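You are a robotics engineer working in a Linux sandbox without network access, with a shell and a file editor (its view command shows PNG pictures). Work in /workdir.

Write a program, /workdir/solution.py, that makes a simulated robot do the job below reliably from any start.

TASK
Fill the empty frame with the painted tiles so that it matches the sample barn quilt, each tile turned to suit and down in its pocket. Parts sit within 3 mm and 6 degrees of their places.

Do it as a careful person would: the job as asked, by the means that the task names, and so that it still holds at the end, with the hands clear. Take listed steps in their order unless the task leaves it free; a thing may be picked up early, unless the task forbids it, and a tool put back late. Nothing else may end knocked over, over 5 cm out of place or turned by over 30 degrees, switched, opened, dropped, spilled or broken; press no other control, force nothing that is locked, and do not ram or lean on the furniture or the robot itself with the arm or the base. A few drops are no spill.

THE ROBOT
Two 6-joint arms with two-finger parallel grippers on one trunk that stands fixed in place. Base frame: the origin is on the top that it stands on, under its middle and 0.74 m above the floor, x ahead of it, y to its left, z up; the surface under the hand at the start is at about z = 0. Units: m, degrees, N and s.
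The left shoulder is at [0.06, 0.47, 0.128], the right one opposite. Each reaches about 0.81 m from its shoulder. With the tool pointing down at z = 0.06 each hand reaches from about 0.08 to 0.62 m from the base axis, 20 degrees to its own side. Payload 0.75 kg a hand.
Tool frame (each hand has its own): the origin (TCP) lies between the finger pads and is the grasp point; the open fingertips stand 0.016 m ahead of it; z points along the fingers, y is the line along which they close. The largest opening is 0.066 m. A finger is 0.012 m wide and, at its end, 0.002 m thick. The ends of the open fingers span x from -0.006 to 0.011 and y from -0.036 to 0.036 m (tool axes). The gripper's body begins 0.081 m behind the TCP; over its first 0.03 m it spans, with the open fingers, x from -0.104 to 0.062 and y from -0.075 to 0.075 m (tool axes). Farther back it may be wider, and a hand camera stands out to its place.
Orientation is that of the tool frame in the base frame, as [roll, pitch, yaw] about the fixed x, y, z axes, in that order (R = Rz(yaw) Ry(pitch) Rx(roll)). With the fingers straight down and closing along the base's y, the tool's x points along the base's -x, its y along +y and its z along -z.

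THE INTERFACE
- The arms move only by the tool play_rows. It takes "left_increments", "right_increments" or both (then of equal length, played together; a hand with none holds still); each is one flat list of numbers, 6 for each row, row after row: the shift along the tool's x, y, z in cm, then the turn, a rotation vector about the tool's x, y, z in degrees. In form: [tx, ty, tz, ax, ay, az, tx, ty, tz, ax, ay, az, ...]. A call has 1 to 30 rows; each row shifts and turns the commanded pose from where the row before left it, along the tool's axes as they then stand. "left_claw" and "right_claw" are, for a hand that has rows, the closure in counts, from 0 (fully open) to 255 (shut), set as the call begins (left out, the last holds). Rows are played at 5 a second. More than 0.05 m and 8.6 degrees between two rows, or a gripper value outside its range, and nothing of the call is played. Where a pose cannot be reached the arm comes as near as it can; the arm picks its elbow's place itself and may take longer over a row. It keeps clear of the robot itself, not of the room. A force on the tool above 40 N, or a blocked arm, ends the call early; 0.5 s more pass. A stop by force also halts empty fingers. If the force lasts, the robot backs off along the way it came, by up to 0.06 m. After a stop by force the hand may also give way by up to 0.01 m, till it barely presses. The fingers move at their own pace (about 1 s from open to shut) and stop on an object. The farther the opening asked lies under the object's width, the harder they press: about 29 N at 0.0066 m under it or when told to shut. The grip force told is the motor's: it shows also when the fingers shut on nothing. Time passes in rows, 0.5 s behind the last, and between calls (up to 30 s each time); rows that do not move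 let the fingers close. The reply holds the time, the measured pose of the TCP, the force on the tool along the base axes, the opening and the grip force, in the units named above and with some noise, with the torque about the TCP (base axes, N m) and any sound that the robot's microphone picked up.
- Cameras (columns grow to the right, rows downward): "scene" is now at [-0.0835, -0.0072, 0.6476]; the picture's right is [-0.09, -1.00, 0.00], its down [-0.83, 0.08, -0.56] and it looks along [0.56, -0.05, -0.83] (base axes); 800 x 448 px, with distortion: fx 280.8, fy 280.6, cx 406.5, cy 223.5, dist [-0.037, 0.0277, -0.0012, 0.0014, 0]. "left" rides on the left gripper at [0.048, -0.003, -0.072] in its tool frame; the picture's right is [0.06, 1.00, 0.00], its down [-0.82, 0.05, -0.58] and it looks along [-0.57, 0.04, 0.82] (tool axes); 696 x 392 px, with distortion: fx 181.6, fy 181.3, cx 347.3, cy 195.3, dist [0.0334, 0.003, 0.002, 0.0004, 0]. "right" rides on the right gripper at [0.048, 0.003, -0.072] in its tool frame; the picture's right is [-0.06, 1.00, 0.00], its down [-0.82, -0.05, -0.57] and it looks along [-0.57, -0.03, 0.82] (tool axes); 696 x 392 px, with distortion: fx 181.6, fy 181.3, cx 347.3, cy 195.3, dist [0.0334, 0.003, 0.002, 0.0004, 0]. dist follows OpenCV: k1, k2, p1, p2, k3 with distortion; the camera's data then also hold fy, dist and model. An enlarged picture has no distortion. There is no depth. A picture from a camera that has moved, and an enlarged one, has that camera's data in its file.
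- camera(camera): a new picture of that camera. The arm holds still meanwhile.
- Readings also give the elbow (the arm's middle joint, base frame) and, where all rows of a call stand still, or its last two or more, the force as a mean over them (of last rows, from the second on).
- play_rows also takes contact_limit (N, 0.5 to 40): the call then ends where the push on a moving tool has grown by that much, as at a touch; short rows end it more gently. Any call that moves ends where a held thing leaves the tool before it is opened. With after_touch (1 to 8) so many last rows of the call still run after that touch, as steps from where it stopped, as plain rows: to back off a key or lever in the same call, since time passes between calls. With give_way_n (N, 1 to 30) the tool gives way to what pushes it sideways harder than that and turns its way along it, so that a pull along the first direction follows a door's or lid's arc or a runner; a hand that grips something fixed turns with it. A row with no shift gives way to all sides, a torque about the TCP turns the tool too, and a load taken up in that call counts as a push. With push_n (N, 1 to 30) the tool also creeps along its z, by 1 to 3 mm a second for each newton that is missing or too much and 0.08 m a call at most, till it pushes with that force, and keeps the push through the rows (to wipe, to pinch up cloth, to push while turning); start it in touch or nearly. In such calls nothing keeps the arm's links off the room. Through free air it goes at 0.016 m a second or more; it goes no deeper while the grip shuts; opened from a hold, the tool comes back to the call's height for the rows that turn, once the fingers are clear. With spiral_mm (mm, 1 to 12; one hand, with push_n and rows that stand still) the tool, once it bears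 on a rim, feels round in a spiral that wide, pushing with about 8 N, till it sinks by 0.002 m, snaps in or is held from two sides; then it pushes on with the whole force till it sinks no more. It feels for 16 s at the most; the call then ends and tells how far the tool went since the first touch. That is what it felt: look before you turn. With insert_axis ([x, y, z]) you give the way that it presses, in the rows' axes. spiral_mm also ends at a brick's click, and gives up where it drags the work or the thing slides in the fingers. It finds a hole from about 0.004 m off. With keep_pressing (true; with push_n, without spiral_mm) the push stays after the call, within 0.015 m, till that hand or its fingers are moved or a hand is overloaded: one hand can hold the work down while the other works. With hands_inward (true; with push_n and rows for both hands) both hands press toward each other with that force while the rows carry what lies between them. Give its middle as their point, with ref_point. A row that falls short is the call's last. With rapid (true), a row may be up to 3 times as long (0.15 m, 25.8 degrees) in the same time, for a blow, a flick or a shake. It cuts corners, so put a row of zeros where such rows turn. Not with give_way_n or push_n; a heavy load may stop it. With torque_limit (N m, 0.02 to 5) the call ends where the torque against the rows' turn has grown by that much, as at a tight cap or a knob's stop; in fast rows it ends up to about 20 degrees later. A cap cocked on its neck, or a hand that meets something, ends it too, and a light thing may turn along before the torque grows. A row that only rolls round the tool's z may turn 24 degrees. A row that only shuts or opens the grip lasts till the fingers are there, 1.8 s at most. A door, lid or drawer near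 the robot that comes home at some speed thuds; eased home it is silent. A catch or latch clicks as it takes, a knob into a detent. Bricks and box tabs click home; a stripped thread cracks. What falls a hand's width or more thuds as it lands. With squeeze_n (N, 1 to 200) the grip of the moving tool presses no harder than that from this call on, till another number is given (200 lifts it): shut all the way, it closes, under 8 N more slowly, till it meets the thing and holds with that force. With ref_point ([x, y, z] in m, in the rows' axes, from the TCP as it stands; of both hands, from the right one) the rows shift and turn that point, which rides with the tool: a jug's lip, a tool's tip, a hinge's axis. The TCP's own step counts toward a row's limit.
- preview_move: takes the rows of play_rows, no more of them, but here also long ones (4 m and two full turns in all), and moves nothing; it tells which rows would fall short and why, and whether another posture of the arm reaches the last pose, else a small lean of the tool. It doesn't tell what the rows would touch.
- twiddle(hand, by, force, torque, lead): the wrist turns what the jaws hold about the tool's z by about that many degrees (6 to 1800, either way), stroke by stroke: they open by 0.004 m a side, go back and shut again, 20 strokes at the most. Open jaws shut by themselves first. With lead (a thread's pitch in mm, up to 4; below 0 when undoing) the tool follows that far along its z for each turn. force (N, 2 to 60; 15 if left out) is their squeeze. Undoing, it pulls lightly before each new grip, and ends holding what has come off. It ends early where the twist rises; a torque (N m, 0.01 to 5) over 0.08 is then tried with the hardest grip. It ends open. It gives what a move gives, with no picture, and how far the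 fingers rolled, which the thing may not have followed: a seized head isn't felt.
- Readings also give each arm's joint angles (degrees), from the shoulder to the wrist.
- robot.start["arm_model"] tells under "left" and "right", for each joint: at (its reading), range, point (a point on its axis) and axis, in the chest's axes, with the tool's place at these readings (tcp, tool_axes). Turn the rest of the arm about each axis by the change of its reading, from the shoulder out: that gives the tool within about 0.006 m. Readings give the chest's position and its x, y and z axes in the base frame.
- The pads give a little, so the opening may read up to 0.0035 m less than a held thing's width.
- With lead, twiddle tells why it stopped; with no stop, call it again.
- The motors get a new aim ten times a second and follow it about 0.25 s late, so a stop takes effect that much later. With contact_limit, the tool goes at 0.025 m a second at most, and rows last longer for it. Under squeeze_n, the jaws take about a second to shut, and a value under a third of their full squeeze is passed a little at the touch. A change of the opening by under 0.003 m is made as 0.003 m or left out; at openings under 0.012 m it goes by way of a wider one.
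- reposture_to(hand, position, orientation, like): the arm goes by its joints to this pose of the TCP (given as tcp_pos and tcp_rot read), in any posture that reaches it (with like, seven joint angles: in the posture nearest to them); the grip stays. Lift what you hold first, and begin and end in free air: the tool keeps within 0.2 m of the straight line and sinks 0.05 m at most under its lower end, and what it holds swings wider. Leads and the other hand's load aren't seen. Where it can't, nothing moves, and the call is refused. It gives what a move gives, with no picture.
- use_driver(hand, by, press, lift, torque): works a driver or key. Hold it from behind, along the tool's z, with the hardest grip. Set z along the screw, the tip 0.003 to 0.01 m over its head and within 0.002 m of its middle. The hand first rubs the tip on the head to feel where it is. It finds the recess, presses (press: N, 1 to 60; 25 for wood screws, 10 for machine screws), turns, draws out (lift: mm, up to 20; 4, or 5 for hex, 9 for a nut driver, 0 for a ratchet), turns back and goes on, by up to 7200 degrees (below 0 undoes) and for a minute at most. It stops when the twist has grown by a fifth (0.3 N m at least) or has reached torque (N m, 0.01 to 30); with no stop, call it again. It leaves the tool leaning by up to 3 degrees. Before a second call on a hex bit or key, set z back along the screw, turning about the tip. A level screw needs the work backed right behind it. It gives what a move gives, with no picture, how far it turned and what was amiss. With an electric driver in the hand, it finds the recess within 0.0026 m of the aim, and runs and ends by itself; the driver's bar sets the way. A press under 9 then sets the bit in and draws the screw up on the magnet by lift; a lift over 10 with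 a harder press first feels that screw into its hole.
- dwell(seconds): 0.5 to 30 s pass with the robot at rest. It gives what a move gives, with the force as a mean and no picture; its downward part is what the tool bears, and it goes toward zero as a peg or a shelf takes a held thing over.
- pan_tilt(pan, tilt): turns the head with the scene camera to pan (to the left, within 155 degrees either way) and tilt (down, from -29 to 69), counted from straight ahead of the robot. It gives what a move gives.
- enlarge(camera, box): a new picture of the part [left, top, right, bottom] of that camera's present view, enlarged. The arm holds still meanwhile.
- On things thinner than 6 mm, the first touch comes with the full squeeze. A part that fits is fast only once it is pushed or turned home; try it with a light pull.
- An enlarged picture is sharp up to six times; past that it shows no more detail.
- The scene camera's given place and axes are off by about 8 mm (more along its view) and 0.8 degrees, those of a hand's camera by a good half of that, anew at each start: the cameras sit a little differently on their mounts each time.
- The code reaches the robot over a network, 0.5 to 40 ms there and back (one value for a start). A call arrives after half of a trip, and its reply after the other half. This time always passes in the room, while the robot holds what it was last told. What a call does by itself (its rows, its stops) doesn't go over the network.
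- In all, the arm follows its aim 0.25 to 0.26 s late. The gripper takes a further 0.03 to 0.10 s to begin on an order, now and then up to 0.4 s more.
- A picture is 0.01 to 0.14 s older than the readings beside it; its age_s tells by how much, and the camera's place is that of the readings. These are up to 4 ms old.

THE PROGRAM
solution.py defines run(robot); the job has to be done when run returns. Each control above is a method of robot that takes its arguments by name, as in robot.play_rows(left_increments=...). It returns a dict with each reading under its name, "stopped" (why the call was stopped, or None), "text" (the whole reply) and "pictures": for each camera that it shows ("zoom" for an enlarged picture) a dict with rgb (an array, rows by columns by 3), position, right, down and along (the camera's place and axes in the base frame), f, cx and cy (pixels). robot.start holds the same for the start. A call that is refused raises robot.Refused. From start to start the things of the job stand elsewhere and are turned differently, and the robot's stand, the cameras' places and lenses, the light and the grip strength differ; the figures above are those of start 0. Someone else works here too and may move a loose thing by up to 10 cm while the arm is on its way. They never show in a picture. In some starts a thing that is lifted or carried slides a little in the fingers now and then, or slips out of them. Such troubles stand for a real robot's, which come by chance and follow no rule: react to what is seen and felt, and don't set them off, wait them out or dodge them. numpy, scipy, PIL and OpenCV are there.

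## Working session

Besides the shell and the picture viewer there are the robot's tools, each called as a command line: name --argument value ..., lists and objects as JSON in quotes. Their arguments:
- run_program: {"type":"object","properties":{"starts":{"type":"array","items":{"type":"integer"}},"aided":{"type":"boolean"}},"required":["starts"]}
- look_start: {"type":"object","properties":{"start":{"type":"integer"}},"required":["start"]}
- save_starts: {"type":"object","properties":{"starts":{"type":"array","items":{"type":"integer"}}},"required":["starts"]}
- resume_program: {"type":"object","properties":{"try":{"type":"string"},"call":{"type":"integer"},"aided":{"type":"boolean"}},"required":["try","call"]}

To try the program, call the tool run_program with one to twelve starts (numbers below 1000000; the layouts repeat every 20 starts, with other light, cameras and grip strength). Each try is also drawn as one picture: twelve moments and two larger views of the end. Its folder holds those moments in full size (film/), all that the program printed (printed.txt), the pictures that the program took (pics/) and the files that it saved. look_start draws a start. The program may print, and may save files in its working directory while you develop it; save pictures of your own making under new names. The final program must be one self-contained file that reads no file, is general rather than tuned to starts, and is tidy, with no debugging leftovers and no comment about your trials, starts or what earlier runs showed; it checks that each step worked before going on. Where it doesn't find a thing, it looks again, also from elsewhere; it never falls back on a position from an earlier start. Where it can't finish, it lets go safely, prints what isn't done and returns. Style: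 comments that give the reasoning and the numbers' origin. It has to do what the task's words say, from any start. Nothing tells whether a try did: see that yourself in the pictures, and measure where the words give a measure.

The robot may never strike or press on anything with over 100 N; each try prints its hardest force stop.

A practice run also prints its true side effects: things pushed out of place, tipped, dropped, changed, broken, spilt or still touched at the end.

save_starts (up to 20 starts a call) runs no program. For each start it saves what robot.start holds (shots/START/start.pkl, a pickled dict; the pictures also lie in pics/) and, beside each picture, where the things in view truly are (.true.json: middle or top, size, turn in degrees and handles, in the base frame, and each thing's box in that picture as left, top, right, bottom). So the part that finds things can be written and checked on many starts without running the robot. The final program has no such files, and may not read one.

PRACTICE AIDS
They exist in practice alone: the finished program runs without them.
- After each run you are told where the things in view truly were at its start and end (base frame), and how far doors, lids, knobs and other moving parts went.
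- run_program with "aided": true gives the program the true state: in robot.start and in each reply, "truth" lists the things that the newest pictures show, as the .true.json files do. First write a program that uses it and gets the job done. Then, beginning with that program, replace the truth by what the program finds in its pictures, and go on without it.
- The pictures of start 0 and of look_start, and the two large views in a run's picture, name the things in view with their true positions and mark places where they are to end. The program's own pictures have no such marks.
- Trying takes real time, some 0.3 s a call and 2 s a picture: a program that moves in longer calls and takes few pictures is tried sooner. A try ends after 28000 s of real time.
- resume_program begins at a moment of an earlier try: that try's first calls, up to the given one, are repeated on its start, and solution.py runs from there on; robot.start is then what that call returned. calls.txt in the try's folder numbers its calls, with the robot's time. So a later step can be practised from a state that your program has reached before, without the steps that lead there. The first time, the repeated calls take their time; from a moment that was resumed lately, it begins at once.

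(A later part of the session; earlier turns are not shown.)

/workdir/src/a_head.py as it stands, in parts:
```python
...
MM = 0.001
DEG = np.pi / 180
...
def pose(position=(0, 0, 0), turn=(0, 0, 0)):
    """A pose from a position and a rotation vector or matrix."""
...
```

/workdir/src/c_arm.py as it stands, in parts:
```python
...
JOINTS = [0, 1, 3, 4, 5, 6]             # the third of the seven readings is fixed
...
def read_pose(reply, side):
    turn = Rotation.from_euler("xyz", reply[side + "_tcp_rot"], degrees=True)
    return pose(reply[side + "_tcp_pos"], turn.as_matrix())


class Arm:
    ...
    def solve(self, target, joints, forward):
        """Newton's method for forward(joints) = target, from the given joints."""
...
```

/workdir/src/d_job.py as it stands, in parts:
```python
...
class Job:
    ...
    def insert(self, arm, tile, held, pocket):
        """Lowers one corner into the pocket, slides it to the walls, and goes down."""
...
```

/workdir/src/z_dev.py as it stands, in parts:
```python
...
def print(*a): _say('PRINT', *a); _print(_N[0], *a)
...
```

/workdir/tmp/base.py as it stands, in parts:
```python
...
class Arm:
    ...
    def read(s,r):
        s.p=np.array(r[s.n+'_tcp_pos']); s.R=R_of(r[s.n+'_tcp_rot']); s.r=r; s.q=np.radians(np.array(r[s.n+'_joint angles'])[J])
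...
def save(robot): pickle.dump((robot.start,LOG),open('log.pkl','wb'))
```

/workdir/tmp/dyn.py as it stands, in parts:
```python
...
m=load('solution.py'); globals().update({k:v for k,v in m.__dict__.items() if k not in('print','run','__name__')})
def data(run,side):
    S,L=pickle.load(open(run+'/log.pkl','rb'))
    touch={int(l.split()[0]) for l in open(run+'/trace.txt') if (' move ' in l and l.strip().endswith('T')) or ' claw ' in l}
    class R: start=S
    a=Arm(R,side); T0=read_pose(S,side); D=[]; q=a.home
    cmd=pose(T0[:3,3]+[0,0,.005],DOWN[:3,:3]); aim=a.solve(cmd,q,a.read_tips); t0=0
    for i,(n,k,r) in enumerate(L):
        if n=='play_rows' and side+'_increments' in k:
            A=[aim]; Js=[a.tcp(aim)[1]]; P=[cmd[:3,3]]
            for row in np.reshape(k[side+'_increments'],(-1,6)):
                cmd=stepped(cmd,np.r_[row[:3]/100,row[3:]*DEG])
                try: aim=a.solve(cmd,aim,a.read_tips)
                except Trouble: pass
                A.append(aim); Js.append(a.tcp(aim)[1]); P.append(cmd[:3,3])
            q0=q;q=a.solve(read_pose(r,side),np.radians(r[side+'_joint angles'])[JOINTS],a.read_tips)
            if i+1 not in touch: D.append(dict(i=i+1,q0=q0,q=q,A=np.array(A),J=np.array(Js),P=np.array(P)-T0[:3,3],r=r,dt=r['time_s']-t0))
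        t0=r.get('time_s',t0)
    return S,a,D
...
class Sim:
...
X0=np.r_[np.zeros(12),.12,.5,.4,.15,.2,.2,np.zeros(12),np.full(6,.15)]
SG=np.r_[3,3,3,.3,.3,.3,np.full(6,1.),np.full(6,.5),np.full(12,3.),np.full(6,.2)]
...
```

run_program --starts '[0,3,10,16]'

```text
start 0: the program ran to its end; ended at 367 s after 179 calls; force stops 0; side effects: none; picture: runs/010_start0/film.png
truly, at the start (base frame, m): pink and yellow tile middle [0.281, 0.244, 0.018], turned -145.0 degrees; pink and yellow tile middle [0.524, 0.286, 0.015], turned 60.0 degrees; pink and yellow tile middle [0.493, -0.071, 0.018], turned 133.0 degrees; pink and yellow tile middle [0.22, 0.109, 0.018], turned 107.0 degrees; teal and cream tile middle [0.367, 0.231, 0.018], turned -87.0 degrees; teal and cream tile middle [0.412, 0.072, 0.018], turned -69.0 degrees; teal and cream tile middle [0.213, -0.309, 0.018], turned 128.0 degrees; teal and cream tile middle [0.363, -0.338, 0.018], turned -42.0 degrees; blue and cream tile middle [0.519, -0.325, 0.016], turned 172.0 degrees; blue and cream tile middle [0.502, 0.095, 0.018], turned -73.0 degrees; blue and cream tile middle [0.326, -0.215, 0.018], turned -95.0 degrees; blue and cream tile middle [0.295, 0.127, 0.018], turned -24.0 degrees; red and cream tile middle [0.45, 0.331, 0.017], turned -163.0 degrees; red and cream tile middle [0.479, -0.425, 0.018], turned -176.0 degrees; red and cream tile middle [0.181, -0.225, 0.015], turned -119.0 degrees; red and cream tile middle [0.454, -0.144, 0.018], turned 0.0 degrees
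truly, at the end (base frame, m): pink and yellow tile middle [0.281, 0.244, 0.018], turned -145.0 degrees; pink and yellow tile middle [0.524, 0.286, 0.015], turned 60.0 degrees; pink and yellow tile middle [0.493, -0.071, 0.018], turned 133.0 degrees; pink and yellow tile middle [0.22, 0.109, 0.018], turned 107.0 degrees; teal and cream tile middle [0.367, 0.231, 0.018], turned -87.0 degrees; teal and cream tile middle [0.412, 0.072, 0.018], turned -69.0 degrees; teal and cream tile middle [0.213, -0.309, 0.018], turned 128.0 degrees; teal and cream tile middle [0.363, -0.338, 0.018], turned -42.0 degrees; blue and cream tile middle [0.519, -0.325, 0.016], turned 172.0 degrees; blue and cream tile middle [0.502, 0.095, 0.018], turned -73.0 degrees; blue and cream tile middle [0.326, -0.215, 0.018], turned -95.0 degrees; blue and cream tile middle [0.295, 0.127, 0.018], turned -24.0 degrees; red and cream tile middle [0.45, 0.331, 0.017], turned -163.0 degrees; red and cream tile middle [0.479, -0.425, 0.018], turned -176.0 degrees; red and cream tile middle [0.181, -0.225, 0.015], turned -119.0 degrees; red and cream tile middle [0.454, -0.144, 0.018], turned 0.0 degrees
time_s: 1.6
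left_tcp_pos: [0.271, 0.4188, 0.2531]
left_tcp_rot: [180.0, -0.8, 180.0]
left_contact_force: [4.6, -1.3, 2.5]
left_torque: [0.01, 0.17, 0.0]
left_finger_gap: 0.0661
left_finger_force: 0.1
left_joint angles: [13.5, -26.1, 0.0, 110.5, 0.2, 96.5, 13.4]
left_elbow: [-0.0161, 0.4878, 0.424]
right_tcp_pos: [0.3289, -0.1264 [180.0, -0.8, 180.0] 1.6
[-0.07415151 -0.69101278 -0.05560944 -0.18853509 -0.03112186 -0.0937346 ]
[0.2719, -0.4191, 0.2536] [180.0, -0.5, -179.8] 3.1
[-0.01039907 -0.66066509  0.01996129 -0.11435368  0.15368983  0.17795479]

start 3: the program ran to its end; ended at 373 s after 179 calls; force stops 0; side effects: none; picture: runs/010_start3/film.png
truly, at the start (base frame, m): pink and yellow tile middle [0.443, 0.206, 0.018], turned -78.0 degrees; pink and yellow tile middle [0.498, -0.006, 0.018], turned 15.0 degrees; pink and yellow tile middle [0.468, -0.194, 0.018], turned 167.0 degrees; pink and yellow tile middle [0.377, 0.183, 0.018], turned 172.0 degrees; teal and cream tile middle [0.353, 0.341, 0.015], turned 36.0 degrees; teal and cream tile middle [0.27, 0.169, 0.018], turned -162.0 degrees; teal and cream tile middle [0.196, -0.299, 0.018], turned -51.0 degrees; teal and cream tile middle [0.37, -0.307, 0.018], turned 13.0 degrees; blue and cream tile middle [0.375, -0.231, 0.018], turned -96.0 degrees; blue and cream tile middle [0.177, 0.173, 0.014], turned 99.0 degrees; blue and cream tile middle [0.5, -0.462, 0.018], turned 152.0 degrees; blue and cream tile middle [0.31, 0.065, 0.018], turned 96.0 degrees; red and cream tile middle [0.426, 0.333, 0.016], turned -118.0 degrees; red and cream tile middle [0.309, -0.218, 0.018], turned 135.0 degrees; red and cream tile middle [0.516, -0.274, 0.017], turned 157.0 degrees;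 red and cream tile middle [0.511, -0.358, 0.018], turned 42.0 degrees
truly, at the end (base frame, m): pink and yellow tile middle [0.443, 0.206, 0.018], turned -78.0 degrees; pink and yellow tile middle [0.498, -0.006, 0.018], turned 15.0 degrees; pink and yellow tile middle [0.468, -0.194, 0.018], turned 167.0 degrees; pink and yellow tile middle [0.377, 0.183, 0.018], turned 172.0 degrees; teal and cream tile middle [0.353, 0.341, 0.015], turned 36.0 degrees; teal and cream tile middle [0.27, 0.169, 0.018], turned -162.0 degrees; teal and cream tile middle [0.196, -0.299, 0.018], turned -51.0 degrees; teal and cream tile middle [0.37, -0.307, 0.018], turned 13.0 degrees; blue and cream tile middle [0.375, -0.231, 0.018], turned -96.0 degrees; blue and cream tile middle [0.177, 0.173, 0.014], turned 99.0 degrees; blue and cream tile middle [0.5, -0.462, 0.018], turned 152.0 degrees; blue and cream tile middle [0.31, 0.065, 0.018], turned 96.0 degrees; red and cream tile middle [0.426, 0.333, 0.016], turned -118.0 degrees; red and cream tile middle [0.309, -0.218, 0.018], turned 135.0 degrees; red and cream tile middle [0.516, -0.274, 0.017], turned 157.0 degrees; red and cream tile middle [0.511, -0.358, 0.018], turned 42.0 degrees
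time_s: 1.5
left_tcp_pos: [0.2707, 0.419, 0.2535]
left_tcp_rot: [179.6, -0.8, 179.8]
left_contact_force: [3.9, -1.7, 2.9]
left_torque: [0.09, 0.22, 0.01]
left_finger_gap: 0.0659
left_finger_force: 0.1
left_joint angles: [13.8, -26.2, 0.0, 110.5, -0.2, 96.5, 13.5]
left_elbow: [-0.0171, 0.4891, 0.4241]
right_tcp_pos: [0.3314, -0.1 [179.6, -0.8, 179.8] 1.5
[-0.4008111  -0.69535011  0.02312335  0.20323906 -0.19887226 -0.17655604]
[0.2712, -0.4189, 0.2537] [179.9, -0.9, -179.8] 3.2
[ 0.0689242  -0.78348254  0.12620812 -0.30406653 -0.19626028  0.23590062]

start 10: the program ran to its end; ended at 380 s after 183 calls; force stops 0; side effects: none; picture: runs/010_start10/film.png
truly, at the start (base frame, m): pink and yellow tile middle [0.286, 0.28, 0.018], turned 71.0 degrees; pink and yellow tile middle [0.318, 0.397, 0.018], turned 80.0 degrees; pink and yellow tile middle [0.267, -0.357, 0.018], turned -59.0 degrees; pink and yellow tile middle [0.473, 0.285, 0.018], turned 62.0 degrees; teal and cream tile middle [0.461, -0.076, 0.018], turned -128.0 degrees; teal and cream tile middle [0.395, 0.301, 0.018], turned -177.0 degrees; teal and cream tile middle [0.478, -0.347, 0.018], turned 116.0 degrees; teal and cream tile middle [0.178, -0.228, 0.015], turned -122.0 degrees; blue and cream tile middle [0.479, 0.066, 0.018], turned -85.0 degrees; blue and cream tile middle [0.246, 0.358, 0.018], turned -3.0 degrees; blue and cream tile middle [0.471, -0.166, 0.018], turned 168.0 degrees; blue and cream tile middle [0.447, 0.42, 0.018], turned -171.0 degrees; red and cream tile middle [0.272, 0.166, 0.018], turned -174.0 degrees; red and cream tile middle [0.366, -0.328, 0.018], turned -124.0 degrees; red and cream tile middle [0.387, -0.118, 0.018], turned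 -162.0 degrees; red and cream tile middle [0.391, -0.218, 0.018], turned 102.0 degrees
truly, at the end (base frame, m): pink and yellow tile middle [0.286, 0.28, 0.018], turned 71.0 degrees; pink and yellow tile middle [0.318, 0.397, 0.018], turned 80.0 degrees; pink and yellow tile middle [0.267, -0.357, 0.018], turned -59.0 degrees; pink and yellow tile middle [0.473, 0.285, 0.018], turned 62.0 degrees; teal and cream tile middle [0.461, -0.076, 0.018], turned -128.0 degrees; teal and cream tile middle [0.395, 0.301, 0.018], turned -177.0 degrees; teal and cream tile middle [0.478, -0.347, 0.018], turned 116.0 degrees; teal and cream tile middle [0.178, -0.228, 0.015], turned -122.0 degrees; blue and cream tile middle [0.479, 0.066, 0.018], turned -85.0 degrees; blue and cream tile middle [0.246, 0.358, 0.018], turned -3.0 degrees; blue and cream tile middle [0.471, -0.166, 0.018], turned 168.0 degrees; blue and cream tile middle [0.447, 0.42, 0.018], turned -171.0 degrees; red and cream tile middle [0.272, 0.166, 0.018], turned -174.0 degrees; red and cream tile middle [0.366, -0.328, 0.018], turned -124.0 degrees; red and cream tile middle [0.387, -0.118, 0.018], turned -162.0 degrees; red and cream tile middle [0.391, -0.218, 0.018], turned 102.0 degrees
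time_s: 1.5
left_tcp_pos: [0.271, 0.4191, 0.253]
left_tcp_rot: [179.9, -1.0, 180.0]
left_contact_force: [4.4, -1.2, 2.2]
left_torque: [0.03, 0.15, 0.02]
left_finger_gap: 0.0661
left_finger_force: 0.1
left_joint angles: [13.5, -26.0, 0.0, 110.5, 0.1, 96.6, 13.5]
left_elbow: [-0.016, 0.4878, 0.424]
right_tcp_pos: [0.3475, -0.0614, [179.9, -1.0, 180.0] 1.5
[-0.04548276 -0.81922865  0.01797513 -0.13614811 -0.19453125 -0.05893493]
[0.2704, -0.4199, 0.2535] [-179.8, -0.9, -179.8] 3.5
[ 0.00800753 -0.63451745 -0.02170392 -0.00994822 -0.26563443  0.20855679]

start 16: the program ran to its end; ended at 362 s after 176 calls; force stops 0; side effects: none; picture: runs/010_start16/film.png
truly, at the start (base frame, m): pink and yellow tile middle [0.408, 0.387, 0.015], turned -138.0 degrees; pink and yellow tile middle [0.358, 0.2, 0.018], turned -98.0 degrees; pink and yellow tile middle [0.477, -0.029, 0.018], turned -5.0 degrees; pink and yellow tile middle [0.52, 0.201, 0.016], turned -123.0 degrees; teal and cream tile middle [0.179, 0.177, 0.015], turned -9.0 degrees; teal and cream tile middle [0.483, 0.36, 0.018], turned 67.0 degrees; teal and cream tile middle [0.355, -0.328, 0.018], turned 60.0 degrees; teal and cream tile middle [0.186, -0.279, 0.016], turned -171.0 degrees; blue and cream tile middle [0.492, -0.438, 0.015], turned -147.0 degrees; blue and cream tile middle [0.178, 0.265, 0.015], turned -140.0 degrees; blue and cream tile middle [0.337, -0.422, 0.018], turned 48.0 degrees; blue and cream tile middle [0.341, 0.28, 0.018], turned -176.0 degrees; red and cream tile middle [0.432, 0.201, 0.018], turned 113.0 degrees; red and cream tile middle [0.419, -0.437, 0.015], turned -161.0 degrees; red and cream tile middle [0.467, -0.258, 0.018], turned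 -101.0 degrees; red and cream tile middle [0.261, -0.358, 0.018], turned 178.0 degrees
truly, at the end (base frame, m): pink and yellow tile middle [0.408, 0.387, 0.015], turned -138.0 degrees; pink and yellow tile middle [0.358, 0.2, 0.018], turned -98.0 degrees; pink and yellow tile middle [0.477, -0.029, 0.018], turned -5.0 degrees; pink and yellow tile middle [0.52, 0.201, 0.016], turned -123.0 degrees; teal and cream tile middle [0.179, 0.177, 0.015], turned -9.0 degrees; teal and cream tile middle [0.483, 0.36, 0.018], turned 67.0 degrees; teal and cream tile middle [0.355, -0.328, 0.018], turned 60.0 degrees; teal and cream tile middle [0.186, -0.279, 0.016], turned -171.0 degrees; blue and cream tile middle [0.492, -0.438, 0.015], turned -147.0 degrees; blue and cream tile middle [0.178, 0.265, 0.015], turned -140.0 degrees; blue and cream tile middle [0.337, -0.422, 0.018], turned 48.0 degrees; blue and cream tile middle [0.341, 0.28, 0.018], turned -176.0 degrees; red and cream tile middle [0.432, 0.201, 0.018], turned 113.0 degrees; red and cream tile middle [0.419, -0.437, 0.015], turned -161.0 degrees; red and cream tile middle [0.467, -0.258, 0.018], turned -101.0 degrees; red and cream tile middle [0.261, -0.358, 0.018], turned 178.0 degrees
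time_s: 1.4
left_tcp_pos: [0.2721, 0.4197, 0.2534]
left_tcp_rot: [179.8, -0.1, 179.9]
left_contact_force: [4.7, -1.3, 2.3]
left_torque: [0.01, -0.22, 0.02]
left_finger_gap: 0.066
left_finger_force: 0.2
left_joint angles: [13.5, -26.3, 0.0, 110.6, -0.1, 96.0, 13.4]
left_elbow: [-0.0181, 0.4891, 0.423]
right_tcp_pos: [0.3384, -0.1 [179.8, -0.1, 179.9] 1.4
[-0.10630766 -0.44110464 -0.17865051  0.17250952  0.47617934  0.01163504]
[0.2705, -0.4199, 0.253] [-179.9, -0.9, -179.8] 3.2
[ 0.10399796 -0.62779591 -0.12318042 -0.10781814 -0.14802235  0.29347645]
```

```bash
cd /workdir && python - <<'E'
import re
s=open('tmp/dyn.py').read()
s=s.replace("        if n=='play_rows' and side","""        if n=='reposture_to' and kw_side(k)==side:
            q=a.solve(read_pose(r,side),np.radians(r[side+'_joint angles'])[JOINTS],a.read_tips)
            cmd=T0=pose(k['position'],Rotation.from_euler('xyz',k['orientation'],degrees=True).as_matrix()); aim=a.solve(cmd,q,a.read_tips)
        if n=='play_rows' and side""").replace("def data(","kw_side=lambda k:k['hand']\ndef data(")
open('tmp/dyn.py','w').write(s)
E
python tmp/dyn.py runs/010_start{0,3,10,16}
```

```text
010_start0 left 88 G [-1.21421404 -0.22666052 -3.64153963] [-0.07292333  0.13858715  0.02740773] 
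  mid [ 0.10182123  0.33846855  0.32174913  0.20744274 -0.53562322  0.05315221] half [ 0.1179944  -0.15032991  0.54444814  0.06224397  0.24151378  0.14528145] tau [0.06719572 0.2413381  0.21695383 0.373155   0.09930249 0.13538284] 
  grav [ 6.36950636e-18  3.04350351e+00  8.01928176e-01 -1.26936189e-02
  1.88151973e-02 -1.53834237e-04] gf [-5.01778391e-18  1.93175721e+00 -4.14059432e-01  3.22134839e-02
 -9.08050337e-01 -4.37658466e-05] 
  mad [0.06166722 0.08445391 0.19805584 0.08220933 0.23716151 0.15574771] rms [0.0798475  0.1517022  0.24611899 0.08183439 0.2289296  0.15566949] xyz [0.57894165 0.6250381  1.11584767]
010_start0 right 89 G [-0.2178809   0.67860695  0.83491189] [ 0.01006575 -0.01043423 -0.0300896 ] 
  mid [ 0.04181728  0.29464841  0.26300039  0.07412869  0.23032824 -0.02694293] half [ 0.14682565 -0.16671382  0.36307179  0.06828464  0.24185345  0.16116165] tau [0.21254194 0.16948834 0.20182929 0.67161003 0.1676119  0.17731299] 
  grav [-7.18864506e-19  2.83536963e+00  3.40175443e+00  3.64543466e-02
  1.37649013e+00 -7.64702057e-04] gf [ 4.35022233e-19  2.03547424e+00  3.25497096e-01 -2.60335071e-03
 -1.36344364e+00  1.51481480e-05] 
  mad [0.04858729 0.11012635 0.24804234 0.08408583 0.30886542 0.14472787] rms [0.07343436 0.17821715 0.31656672 0.08332548 0.27446152 0.14529418] xyz [0.51162576 0.50998693 1.0909229 ]
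010_start3 left 91 G [ 0.76429799 -1.23276943  1.09298246] [-0.03346522  0.16788339  0.02722293] 
  mid [-0.09201103  0.06331879  1.28175833  0.02065443  0.29902705 -0.08650496] half [ 0.201268   -0.19590519  0.28906031  0.11732349  0.24212934  0.20935935] tau [0.092915   0.22958594 0.27173102 0.23926334 0.09644943 0.15657058] 
  grav [-1.03389673e-17  2.53583458e+00  6.93497012e+00 -9.74179417e-02
  5.01184271e-01  2.96869906e-04] gf [-3.33765714e-17  2.04281610e+00  3.47776913e-01 -5.65058518e-02
 -5.12661888e-01  5.90135483e-05] 
  mad [0.10281441 0.08545355 0.16900425 0.09563542 0.22829047 0.20443376] rms [0.12498456 0.16045339 0.3380972  0.10014673 0.2665994  0.20691017] xyz [0.69098657 0.82505035 1.3604264 ]
010_start3 right 86 G [ 1.09187776 -0.92240763  0.58391145] [ 0.0235094  -0.10810554  0.03948805] 
  mid [ 0.02365821  0.15479006 -0.93144072 -0.14473009 -0.27159926 -0.00329381] half [0.12593218 0.19803119 0.16509059 0.07024176 0.19230744 0.11414497] tau [0.03270411 0.1991283  0.21677618 0.47654694 0.15537877 0.14872286] 
  grav [-8.29043621e-17  2.63365375e+00 -2.07036010e+00 -9.55940042e-02
  3.46787270e+00 -1.25820993e-04] gf [-2.19713579e-17  1.11670358e+00  9.04639915e-01 -5.78523103e-02
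 -1.71951237e+00  2.03718402e-05] 
  mad [0.06528321 0.07118607 0.25972045 0.0952491  0.22529805 0.14301595] rms [0.09316073 0.16290239 0.27845654 0.09680635 0.23171345 0.18596767] xyz [0.67504253 0.66521684 1.16966419]
010_start10 left 93 G [ 0.86057178  1.1441008  -1.17548788] [-0.08174929 -0.09155128 -0.05074751] 
  mid [-0.04032733  0.6688713  -1.66628182 -0.04703918 -0.43859221 -0.08355883] half [ 0.12465511 -0.10300286  0.56060897  0.0778244   0.18442661  0.23571731] tau [0.08685702 0.18921728 0.21330522 0.73987145 0.18976109 0.13035125] 
  grav [ 5.74479490e-17  3.78310918e+00 -5.01024874e+00  2.77645204e-01
  2.33928853e+00 -6.97616020e-04] gf [ 7.45753107e-17  1.91173339e+00 -6.45791496e-01  2.53755909e-01
 -1.56315586e+00  2.07991020e-04] 
  mad [0.07522306 0.08227624 0.14564645 0.10064621 0.14393015 0.14046468] rms [0.09515301 0.1257676  0.26561049 0.10420332 0.21034401 0.16125848] xyz [0.62680497 0.64202472 1.02376475]
010_start10 right 88 G [ 0.60675534  0.51874682 -3.58116048] [ 0.23954107 -0.2283245  -0.00477271] 
  mid [-0.09778284  0.25347484 -0.63581345  0.0346229  -0.61369156 -0.07552149] half [ 1.18290101e-01 -4.98630537e-02  2.24069660e-01 -3.37505917e-05
  2.62725464e-01  1.59442744e-01] tau [0.15628385 0.1659486  0.19232621 1.37688452 0.11107191 0.10275337] 
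  grav [ 1.42007876e-16  2.79325651e+00 -1.35128468e+00 -8.34010860e-02
  1.53491448e+00  1.04302342e-03] gf [ 2.89255404e-16  1.69571925e+00  4.01771009e-01  1.79911674e-02
 -1.25633874e+00 -6.31487315e-04] 
  mad [0.06170516 0.09158026 0.24116172 0.10032916 0.25547118 0.13449355] rms [0.07496107 0.11032136 0.27061888 0.11068248 0.27571315 0.14094754] xyz [0.61638588 0.56512554 1.17728902]
010_start16 left 88 G [ 0.20141555  0.4917938  -3.02919194] [-0.24347959  0.00113516 -0.02182252] 
  mid [-0.0249966   0.44309068 -0.30472698  0.1027318  -0.62979786 -0.02421994] half [ 0.11757636 -0.00329642  0.34381049  0.07654731  0.12600478  0.18580933] tau [0.01648628 0.14866862 0.18068229 0.49579569 0.21621591 0.10482765] 
  grav [ 3.59595518e-16  3.42012558e+00 -9.59640078e-01 -5.43232498e-02
  9.03671453e-01 -3.58304378e-04] gf [ 1.73407581e-16  1.70796350e+00 -1.56442803e-01 -4.62534743e-02
 -3.75016240e-01 -4.46049929e-04] 
  mad [0.05465262 0.07327584 0.2031014  0.09098104 0.19680722 0.13025367] rms [0.08710459 0.11844395 0.24791082 0.09300032 0.23555876 0.14803065] xyz [0.45801693 0.60341538 1.00187214]
010_start16 right 86 G [-0.50190182  0.29836798 -2.02879408] [ 0.09010245 -0.00584028 -0.02156711] 
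  mid [ 0.07058428  0.30712634 -0.45447806  0.00990041 -0.33548201  0.09513504] half [ 0.14231783 -0.07831829  0.09582201  0.08413765  0.09334717  0.21581293] tau [0.1953169  0.22024673 0.29244054 0.38501732 0.33085299 0.02725248] 
  grav [-1.07382425e-18  3.08844948e+00 -1.10389994e+00 -8.57137400e-02
  3.35986232e+00  9.97016535e-05] gf [ 2.38837021e-18  1.92120746e+00  6.99621242e-01 -8.62566652e-02
 -1.99555689e+00 -4.91938001e-05] 
  mad [0.05498906 0.09578797 0.18015521 0.08757376 0.18985999 0.14573379] rms [0.08045623 0.13656748 0.28155108 0.0974253  0.24421848 0.14847115] xyz [0.690172   0.59902197 1.39205261]
```

```bash
cd /workdir && cat > tmp/d2.py <<'E'
import sys; sys.path.insert(0,'tmp')
from dyn import *
import dyn
np.set_printoptions(precision=2,suppress=True,linewidth=220)
S,a,D=data(sys.argv[1],sys.argv[2])
f=lambda v:' '.join('%5.2f'%x for x in np.clip(v,-9.9,9.9))
for d in D[:int(sys.argv[3])]:
    print('%3d'%d['i'],'el%4d'%(d['q'][2]/DEG),'lev %.2f %.2f'%tuple(d['J'][-1][2,1:3]),'n%2d %.1f'%(len(d['A'])-1,d['dt']-.5-.2*(len(d['A'])-1)),'| mv',f((d['q']-d['q0'])/DEG),'| lag',f((d['A'][-1]-d['q'])/DEG), '| xyz',f((d['J'][-1]@(d['A'][-1]-d['q']))[:3]/MM))
E
python tmp/d2.py runs/010_start0 right 62
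```

```text
 91 el  65 lev -0.50 -0.30 n30 0.1 | mv  9.90  9.90 -9.90 -0.19 -9.90 -9.90 | lag  0.17 -0.12 -1.36 -0.11  0.62 -0.36 | xyz  0.38  3.21  8.13
 92 el  65 lev -0.50 -0.30 n 1 0.1 | mv  0.01  0.02 -0.05 -0.00  0.03 -0.09 | lag  0.16 -0.13 -1.31 -0.11  0.59 -0.27 | xyz  0.38  3.11  8.03
 93 el  66 lev -0.50 -0.30 n 4 0.0 | mv  0.01 -0.04  1.43  0.07 -1.89 -0.20 | lag  0.16 -1.15 -0.14  0.13 -0.03 -0.30 | xyz -1.38  1.23  9.90
 94 el  68 lev -0.50 -0.29 n 5 0.1 | mv -0.02  1.34  1.19  0.13 -1.51 -1.73 | lag  0.19 -0.65  0.41 -0.03 -0.60  0.05 | xyz -1.17  1.14  3.51
 95 el  69 lev -0.50 -0.30 n 4 -0.0 | mv -0.17 -0.04  1.59 -0.17 -2.16  1.35 | lag -0.13 -1.53  0.16 -0.13 -0.36  0.13 | xyz  1.87  0.20  9.90
 96 el  69 lev -0.50 -0.30 n 1 0.0 | mv -0.00  0.00 -0.00  0.00  0.00 -0.00 | lag -0.13 -1.53  0.16 -0.13 -0.36  0.13 | xyz  1.87  0.20  9.90
 97 el  66 lev -0.50 -0.30 n 8 0.1 | mv -0.06 -0.20 -3.57 -0.05  4.50 -0.15 | lag -0.07 -2.08 -0.86 -0.06 -0.05 -0.21 | xyz  2.06  2.34  9.90
 98 el 120 lev -0.28 -0.29 n30 0.1 | mv -9.90 -9.90  9.90 -0.03 -9.90  9.90 | lag -0.52 -0.88 -0.35  0.30  0.37 -0.74 | xyz  0.48 -1.52  6.12
 99 el 120 lev -0.28 -0.29 n 3 0.0 | mv -2.65 -0.19  0.25 -0.07  0.03 -2.52 | lag -0.46 -0.96 -0.34  0.37  0.34 -0.79 | xyz  0.35 -0.98  6.39
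100 el 121 lev -0.28 -0.28 n 6 0.1 | mv -0.15  1.61  1.02  0.20 -2.10 -0.02 | lag -0.47 -0.15  0.15  0.17 -0.48 -0.27 | xyz  1.04 -1.71  0.04
101 el 123 lev -0.28 -0.27 n 5 0.0 | mv -0.36  0.71  1.79  0.10 -2.68  0.49 | lag -0.14 -0.01 -0.05  0.07 -0.25 -0.13 | xyz  1.17 -0.36  0.28
102 el 124 lev -0.28 -0.27 n 5 0.1 | mv -0.12  1.03  1.40 -0.05 -2.57  0.30 | lag -0.11  0.07 -0.10 -0.18 -0.14  0.08 | xyz  1.14 -1.02  0.13
103 el 124 lev -0.28 -0.27 n 1 0.0 | mv  0.01  0.06 -0.02 -0.05  0.05  0.03 | lag -0.12  0.01 -0.09 -0.14 -0.19  0.05 | xyz  1.24 -0.92  0.33
104 el 121 lev -0.29 -0.29 n 8 0.1 | mv -0.14 -2.40 -3.39 -0.12  5.30 -0.29 | lag  0.03 -1.03 -0.90 -0.01  0.12 -0.15 | xyz  4.05  0.42  9.74
105 el  82 lev -0.45 -0.29 n30 0.1 | mv  9.90  9.90 -9.90  0.00  9.25 -9.90 | lag  0.13 -0.21 -1.33 -0.04  0.73 -0.39 | xyz  1.01  3.27  8.46
106 el  76 lev -0.47 -0.30 n 4 0.0 | mv  2.20  4.03 -6.58 -0.26  2.69 -8.07 | lag  0.02 -0.14 -1.23  0.17  0.53 -0.43 | xyz  1.04  3.24  7.56
107 el  78 lev -0.46 -0.30 n 4 0.1 | mv -0.13  0.03  1.89  0.26 -2.09 -0.27 | lag -0.18 -1.35 -0.27  0.20 -0.02 -0.36 | xyz  1.23  0.55  9.90
108 el  79 lev -0.46 -0.30 n 5 0.0 | mv -0.11 -0.01  1.71 -0.05 -2.12 -0.20 | lag -0.21 -1.03 -0.14  0.25 -0.05 -0.10 | xyz  1.21  0.33  9.07
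109 el  81 lev -0.46 -0.29 n 6 0.1 | mv -0.32  1.10  1.85  0.30 -2.20  0.11 | lag -0.14 -0.32 -0.13 -0.05 -0.02  0.24 | xyz  1.57  0.06  3.25
110 el  81 lev -0.46 -0.29 n 1 0.0 | mv -0.01  0.05  0.00 -0.14 -0.04  0.43 | lag -0.13 -0.37 -0.13  0.08  0.02 -0.19 | xyz  1.07  0.26  3.65
111 el  78 lev -0.47 -0.30 n 8 0.1 | mv -0.01 -1.01 -3.48 -0.24  4.44 -0.56 | lag -0.13 -1.94 -0.88  0.02  0.34 -0.13 | xyz  1.91  1.34  9.90
112 el 101 lev -0.37 -0.29 n19 0.1 | mv -0.77 -9.90  9.90  0.35 -5.69  9.90 | lag -0.10 -1.57 -0.01  0.04 -0.14  0.35 | xyz  0.47 -0.23  9.90
113 el 103 lev -0.37 -0.28 n 5 0.0 | mv  0.27  0.93  1.51 -0.24 -2.11  1.64 | lag -0.06 -0.25 -0.09 -0.02 -0.20 -0.01 | xyz  1.00  0.78  2.02
114 el 105 lev -0.37 -0.29 n 4 0.1 | mv  0.01  0.07  1.99  0.11 -2.56 -0.73 | lag -0.20 -1.38 -0.23  0.17  0.07 -0.46 | xyz  1.22  0.58  9.90
115 el 106 lev -0.37 -0.27 n 5 0.0 | mv -0.10  1.50  1.06  0.03 -2.11  0.69 | lag -0.25 -0.52  0.03  0.14  0.00 -0.05 | xyz  1.04 -0.52  3.20
116 el 106 lev -0.37 -0.27 n 1 0.1 | mv -0.05 -0.01  0.06  0.00 -0.05  0.05 | lag -0.20 -0.51 -0.03  0.13  0.05 -0.10 | xyz  0.84 -0.22  3.40
117 el 103 lev -0.37 -0.29 n 7 0.0 | mv -0.04 -2.15 -3.11  0.07  4.86 -0.35 | lag -0.15 -1.47 -0.92  0.05  0.27 -0.24 | xyz  2.43  2.41  9.90
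118 el  73 lev -0.48 -0.30 n11 0.1 | mv -2.31  9.90 -9.90 -0.22  9.90  9.90 | lag -0.06 -0.37 -1.13 -0.04  0.45  0.13 | xyz  2.20  2.20  8.91
119 el  74 lev -0.47 -0.30 n 4 -0.0 | mv  0.09  0.00  1.15  0.13 -1.58 -0.63 | lag  0.19 -1.49  0.46  0.13 -0.56 -0.39 | xyz -1.77  0.93  9.88
120 el  76 lev -0.47 -0.30 n 4 0.1 | mv  0.19 -0.03  1.97  0.02 -2.45 -1.12 | lag  0.12 -1.02  0.11  0.10 -0.18 -0.31 | xyz -0.98  0.87  7.80
121 el  78 lev -0.47 -0.29 n 6 0.0 | mv  0.12  1.64  1.19 -0.07 -1.91  1.04 | lag  0.09 -0.46  0.15  0.12 -0.19 -0.23 | xyz -0.88  0.78  3.04
122 el  78 lev -0.47 -0.29 n 1 0.1 | mv  0.00 -0.02  0.07  0.00 -0.05  0.00 | lag  0.09 -0.44  0.08  0.12 -0.13 -0.23 | xyz -0.78  0.88  3.24
123 el  75 lev -0.48 -0.30 n 8 -0.0 | mv -0.01 -1.25 -2.91  0.09  4.15 -0.63 | lag  0.06 -1.68 -1.32  0.06  0.47 -0.10 | xyz  1.24  3.29  9.90
124 el  45 lev -0.54 -0.30 n30 0.1 | mv -4.93  9.90 -9.90 -0.22  9.90 -9.90 | lag -0.08 -0.23 -1.31 -0.08  0.42 -0.31 | xyz  2.39  1.30  8.99
125 el  45 lev -0.54 -0.30 n 1 0.1 | mv -0.01  0.02 -0.04  0.00  0.02  0.09 | lag -0.07 -0.25 -1.28 -0.09  0.40 -0.40 | xyz  2.29  1.30  8.99
126 el  47 lev -0.54 -0.30 n 3 -0.0 | mv  0.02 -0.13  2.59  0.08 -2.67 -0.67 | lag  0.19 -1.72 -0.35  0.13  0.20 -0.30 | xyz -1.64  1.53  9.90
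127 el  50 lev -0.54 -0.30 n 3 0.1 | mv  0.08 -0.17  2.94 -0.10 -2.26 -0.32 | lag  0.21 -2.04 -0.11 -0.07 -0.23 -0.14 | xyz -0.56  2.10  9.90
128 el  52 lev -0.54 -0.30 n 4 0.0 | mv  0.01 -0.10  1.92  0.00 -2.31  0.51 | lag -0.17 -1.68 -0.20  0.23  0.00 -0.03 | xyz  1.39  0.44  9.90
129 el  52 lev -0.54 -0.30 n 1 0.1 | mv  0.00 -0.00  0.00 -0.00 -0.00  0.00 | lag -0.17 -1.68 -0.20  0.23  0.00 -0.03 | xyz  1.39  0.44  9.90
130 el  47 lev -0.54 -0.30 n 7 -0.0 | mv -0.00  0.18 -5.39  0.00  5.31 -0.02 | lag -0.17 -1.87 -0.62  0.23 -0.04 -0.52 | xyz  1.61  0.76  9.90
131 el  29 lev -0.56 -0.29 n23 0.1 | mv  3.75  8.44 -9.90  0.10  9.36  9.90 | lag  0.15 -1.14  0.51  0.25 -0.81  0.19 | xyz -1.16  2.40  8.52
132 el  35 lev -0.56 -0.30 n 2 -0.0 | mv  0.14 -1.47  5.87  0.07 -4.19  0.65 | lag  0.12 -2.52  0.53  0.18 -0.63  0.06 | xyz -1.29  1.33  9.90
133 el  37 lev -0.56 -0.30 n 3 0.1 | mv  0.03 -0.24  1.81 -0.01 -2.08  0.54 | lag  0.10 -2.05  0.58  0.19 -0.66  0.22 | xyz -0.97  1.49  9.90
134 el  41 lev -0.56 -0.30 n 3 0.1 | mv  0.29 -0.33  3.61  0.13 -2.99  0.39 | lag  0.12 -2.60  0.91  0.06 -0.73 -0.10 | xyz -0.97  1.02  9.90
135 el  41 lev -0.56 -0.30 n 1 0.0 | mv  0.00 -0.05  0.08  0.00 -0.03  0.00 | lag  0.12 -2.55  0.83  0.06 -0.70 -0.10 | xyz -0.87  1.13  9.90
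136 el  35 lev -0.56 -0.30 n 9 -0.0 | mv  0.03  0.45 -6.10 -0.30  5.62 -0.59 | lag  0.08 -0.58 -0.62  0.06 -0.23 -0.01 | xyz  0.56  2.67  8.86
137 el 110 lev -0.33 -0.29 n18 0.1 | mv -3.21 -9.90  9.90  0.37 -9.90  9.90 | lag -0.08 -1.16 -0.28 -0.01 -0.05 -0.04 | xyz  1.15  0.68  8.12
138 el 111 lev -0.33 -0.28 n 5 0.0 | mv -0.07  1.39  1.14 -0.19 -2.06  0.28 | lag -0.08 -0.20  0.01 -0.12 -0.25  0.02 | xyz  1.20  0.18  1.14
139 el 112 lev -0.33 -0.27 n 5 0.1 | mv -0.10  0.91  1.29  0.18 -2.13 -0.77 | lag -0.21 -0.22  0.10 -0.00 -0.41 -0.17 | xyz  1.52  0.00  0.77
140 el 114 lev -0.33 -0.27 n 4 0.0 | mv -0.06  0.98  1.30 -0.21 -2.36 -0.37 | lag -0.11 -0.23  0.11 -0.09 -0.33 -0.34 | xyz  1.13 -0.05  0.82
141 el 114 lev -0.33 -0.27 n 1 0.1 | mv  0.01  0.05 -0.04 -0.04  0.08 -0.07 | lag -0.12 -0.28  0.15 -0.05 -0.41 -0.27 | xyz  1.13  0.05  0.92
142 el 111 lev -0.34 -0.29 n 8 -0.0 | mv -0.03 -2.27 -3.17  0.16  5.07 -0.18 | lag -0.10 -1.28 -0.73  0.09 -0.20 -0.08 | xyz  2.75  3.16  9.90
143 el  64 lev -0.50 -0.30 n15 0.1 | mv  0.83  9.90 -9.90 -0.30  9.90  9.90 | lag -0.01 -0.37 -0.78  0.08  0.05 -0.08 | xyz  1.47  2.30  7.33
144 el  66 lev -0.50 -0.30 n 4 0.1 | mv -0.11  0.02  2.29  0.12 -2.50  0.28 | lag -0.20 -1.82  0.15  0.25 -0.21  0.17 | xyz  0.61 -0.60  9.90
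145 el  68 lev -0.50 -0.30 n 4 0.0 | mv -0.19 -0.09  1.61  0.23 -1.90 -0.62 | lag -0.01 -1.44  0.36  0.02 -0.42 -0.11 | xyz  0.08  0.05  9.90
146 el  70 lev -0.50 -0.30 n 5 0.1 | mv  0.15 -0.06  1.83 -0.28 -2.00 -0.51 | lag  0.11 -1.08  0.36  0.01 -0.54 -0.62 | xyz -0.44  1.13  7.54
147 el  70 lev -0.50 -0.30 n 1 -0.0 | mv  0.01 -0.01  0.04 -0.00 -0.03 -0.29 | lag  0.10 -1.07  0.32  0.01 -0.51 -0.33 | xyz -0.34  1.13  7.64
148 el  66 lev -0.50 -0.30 n 7 -0.0 | mv  0.02  0.12 -3.55 -0.02  4.43  0.02 | lag  0.07 -1.96 -0.70  0.33 -0.15 -0.34 | xyz  0.25  3.24  9.90
149 el 134 lev -0.20 -0.29 n26 0.1 | mv -9.90 -9.90  9.90 -0.15 -9.56 -9.90 | lag -0.47 -0.36 -0.09  0.12 -0.13 -0.66 | xyz  1.31 -0.63  1.72
150 el 135 lev -0.20 -0.28 n 6 0.1 | mv -0.05  1.53  1.82  0.19 -2.80  0.40 | lag -0.21  0.28  0.01  0.23 -0.43 -0.06 | xyz  1.21  0.76 -1.04
151 el 137 lev -0.20 -0.28 n 5 0.0 | mv -0.57  0.78  1.84  0.14 -2.64 -0.42 | lag -0.25  0.13  0.15  0.08 -0.41 -0.32 | xyz  0.80 -0.22 -1.18
152 el 139 lev -0.20 -0.27 n 6 0.1 | mv -0.15  1.04  1.97 -0.23 -2.92 -0.06 | lag  0.03  0.07 -0.05  0.01 -0.23 -0.21 | xyz  0.83  0.65 -0.03
```

```bash
cd /workdir && cat > tmp/d3.py <<'E'
import sys; sys.path.insert(0,'tmp')
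from dyn import *
np.set_printoptions(precision=2,suppress=True,linewidth=220)
sets=[]
for r in (0,3,10,16):
    for side in('left','right'):
        S,a,D=data('runs/010_start%d'%r,side); sets.append((r,side,Sim(D),D))
pickle.dump(sets,open('tmp/sets.pkl','wb'))
def cart(sim,x):
    return np.einsum('cij,cj->ci',sim.Je,sim(x))
W=np.r_[.5*MM,.5*MM,1*MM,.25*DEG,.25*DEG,.25*DEG]
free=[7,8,10,12,13,14,15,16,17,19,20,25,26,30,31,32,33,34,35]
def full(y,base=X0):
    x=base.copy(); x[free]=y; return x
o=least_squares(lambda y:np.r_[np.concatenate([(cart(s[2],full(y))/W).ravel() for s in sets]),((full(y)-X0)/SG)],X0[free],loss='soft_l1',x_scale=SG[free],max_nfev=30)
x=full(o.x); print('mid',x[6:12],'half',x[12:18],'tau',x[30:],'\n  grav',x[18:24],'gf',x[24:30]); np.save('tmp/x.npy',x)
for r,side,sim,D in sets:
    c=cart(sim,x); n=np.array([len(d['A'])-1 for d in D]); fine=(n<7)&(n>1)
    b=np.array([d['q'][0] for d in D]); rad=sim.Je[:,:2,0]; tan=rad/np.linalg.norm(rad,axis=1)[:,None]; rad=tan[:,::-1]*[1,-1]
    c2=np.column_stack([(c[:,:2]*rad).sum(1)/MM,(c[:,:2]*tan).sum(1)/MM,c[:,2]/MM,c[:,3:]/DEG])
    f2=[12,14,15,16,17,19,20,25]
    def own(y):
        z=x.copy(); z[f2]=y; return z
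    p=least_squares(lambda y:(cart(sim,own(y))/W).ravel(),x[f2],loss='soft_l1',x_scale=SG[f2],max_nfev=20)
    print(r,side,'fine rms',np.sqrt((c2[fine]**2).mean(0)),'mean',c2[fine].mean(0)[:3],'max',abs(c2[fine]).max(0)[:3],'| own',p.x,np.sqrt((cart(sim,own(p.x))[fine,:3]**2).mean(0))/MM)
E
python tmp/d3.py
```

```text
mid [ 0.    0.08 -0.08  0.   -0.07  0.  ] half [ 0.15 -0.01  0.22  0.03  0.18  0.18] tau [0.07 0.2  0.19 1.   0.22 0.15] 
  grav [0.   2.62 1.04 0.   0.   0.  ] gf [0.   1.6  0.64 0.   0.   0.  ]
0 left fine rms [0.63 0.64 1.52 0.11 0.13 0.15] mean [-0.11  0.23  0.79] max [1.76 1.46 3.23] | own [0.11 0.19 0.   0.12 0.17 2.71 1.16 1.66] [0.56 0.68 1.31]
0 right fine rms [0.56 0.52 1.4  0.14 0.18 0.17] mean [-0.23  0.08 -0.34] max [1.75 1.49 4.95] | own [0.16 0.25 0.05 0.13 0.18 2.59 1.06 1.57] [0.54 0.46 1.36]
3 left fine rms [1.12 1.14 1.84 0.2  0.17 0.17] mean [ 0.74 -0.96 -0.04] max [3.18 2.26 6.12] | own [0.23 0.25 0.1  0.19 0.21 3.02 0.62 1.61] [0.67 1.11 1.75]
3 right fine rms [0.68 1.11 1.64 0.16 0.13 0.16] mean [ 0.24  0.89 -0.94] max [1.7  2.73 3.79] | own [0.18 0.34 0.   0.24 0.16 2.08 1.41 1.5 ] [0.9  0.88 1.56]
10 left fine rms [0.8  0.77 1.09 0.17 0.12 0.17] mean [-0.38  0.36  0.05] max [2.67 2.39 3.68] | own [0.15 0.2  0.04 0.18 0.24 2.39 1.15 1.52] [0.63 0.88 1.05]
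10 right fine rms [0.49 0.75 1.5  0.12 0.09 0.17] mean [ 0.06 -0.36  0.51] max [1.18 2.12 3.73] | own [ 0.12  0.21 -0.09  0.2   0.14  2.82  0.94  1.56] [0.66 0.51 1.38]
16 left fine rms [0.61 0.72 1.11 0.1  0.12 0.15] mean [-0.44  0.08  0.28] max [1.36 3.15 3.23] | own [0.12 0.17 0.02 0.17 0.18 2.57 1.14 1.62] [0.45 0.68 1.12]
16 right fine rms [0.67 0.51 1.65 0.13 0.12 0.14] mean [ 0.09 -0.05  0.48] max [1.46 1.38 4.13] | own [0.15 0.16 0.03 0.15 0.2  2.77 0.91 1.64] [0.55 0.63 1.51]
```

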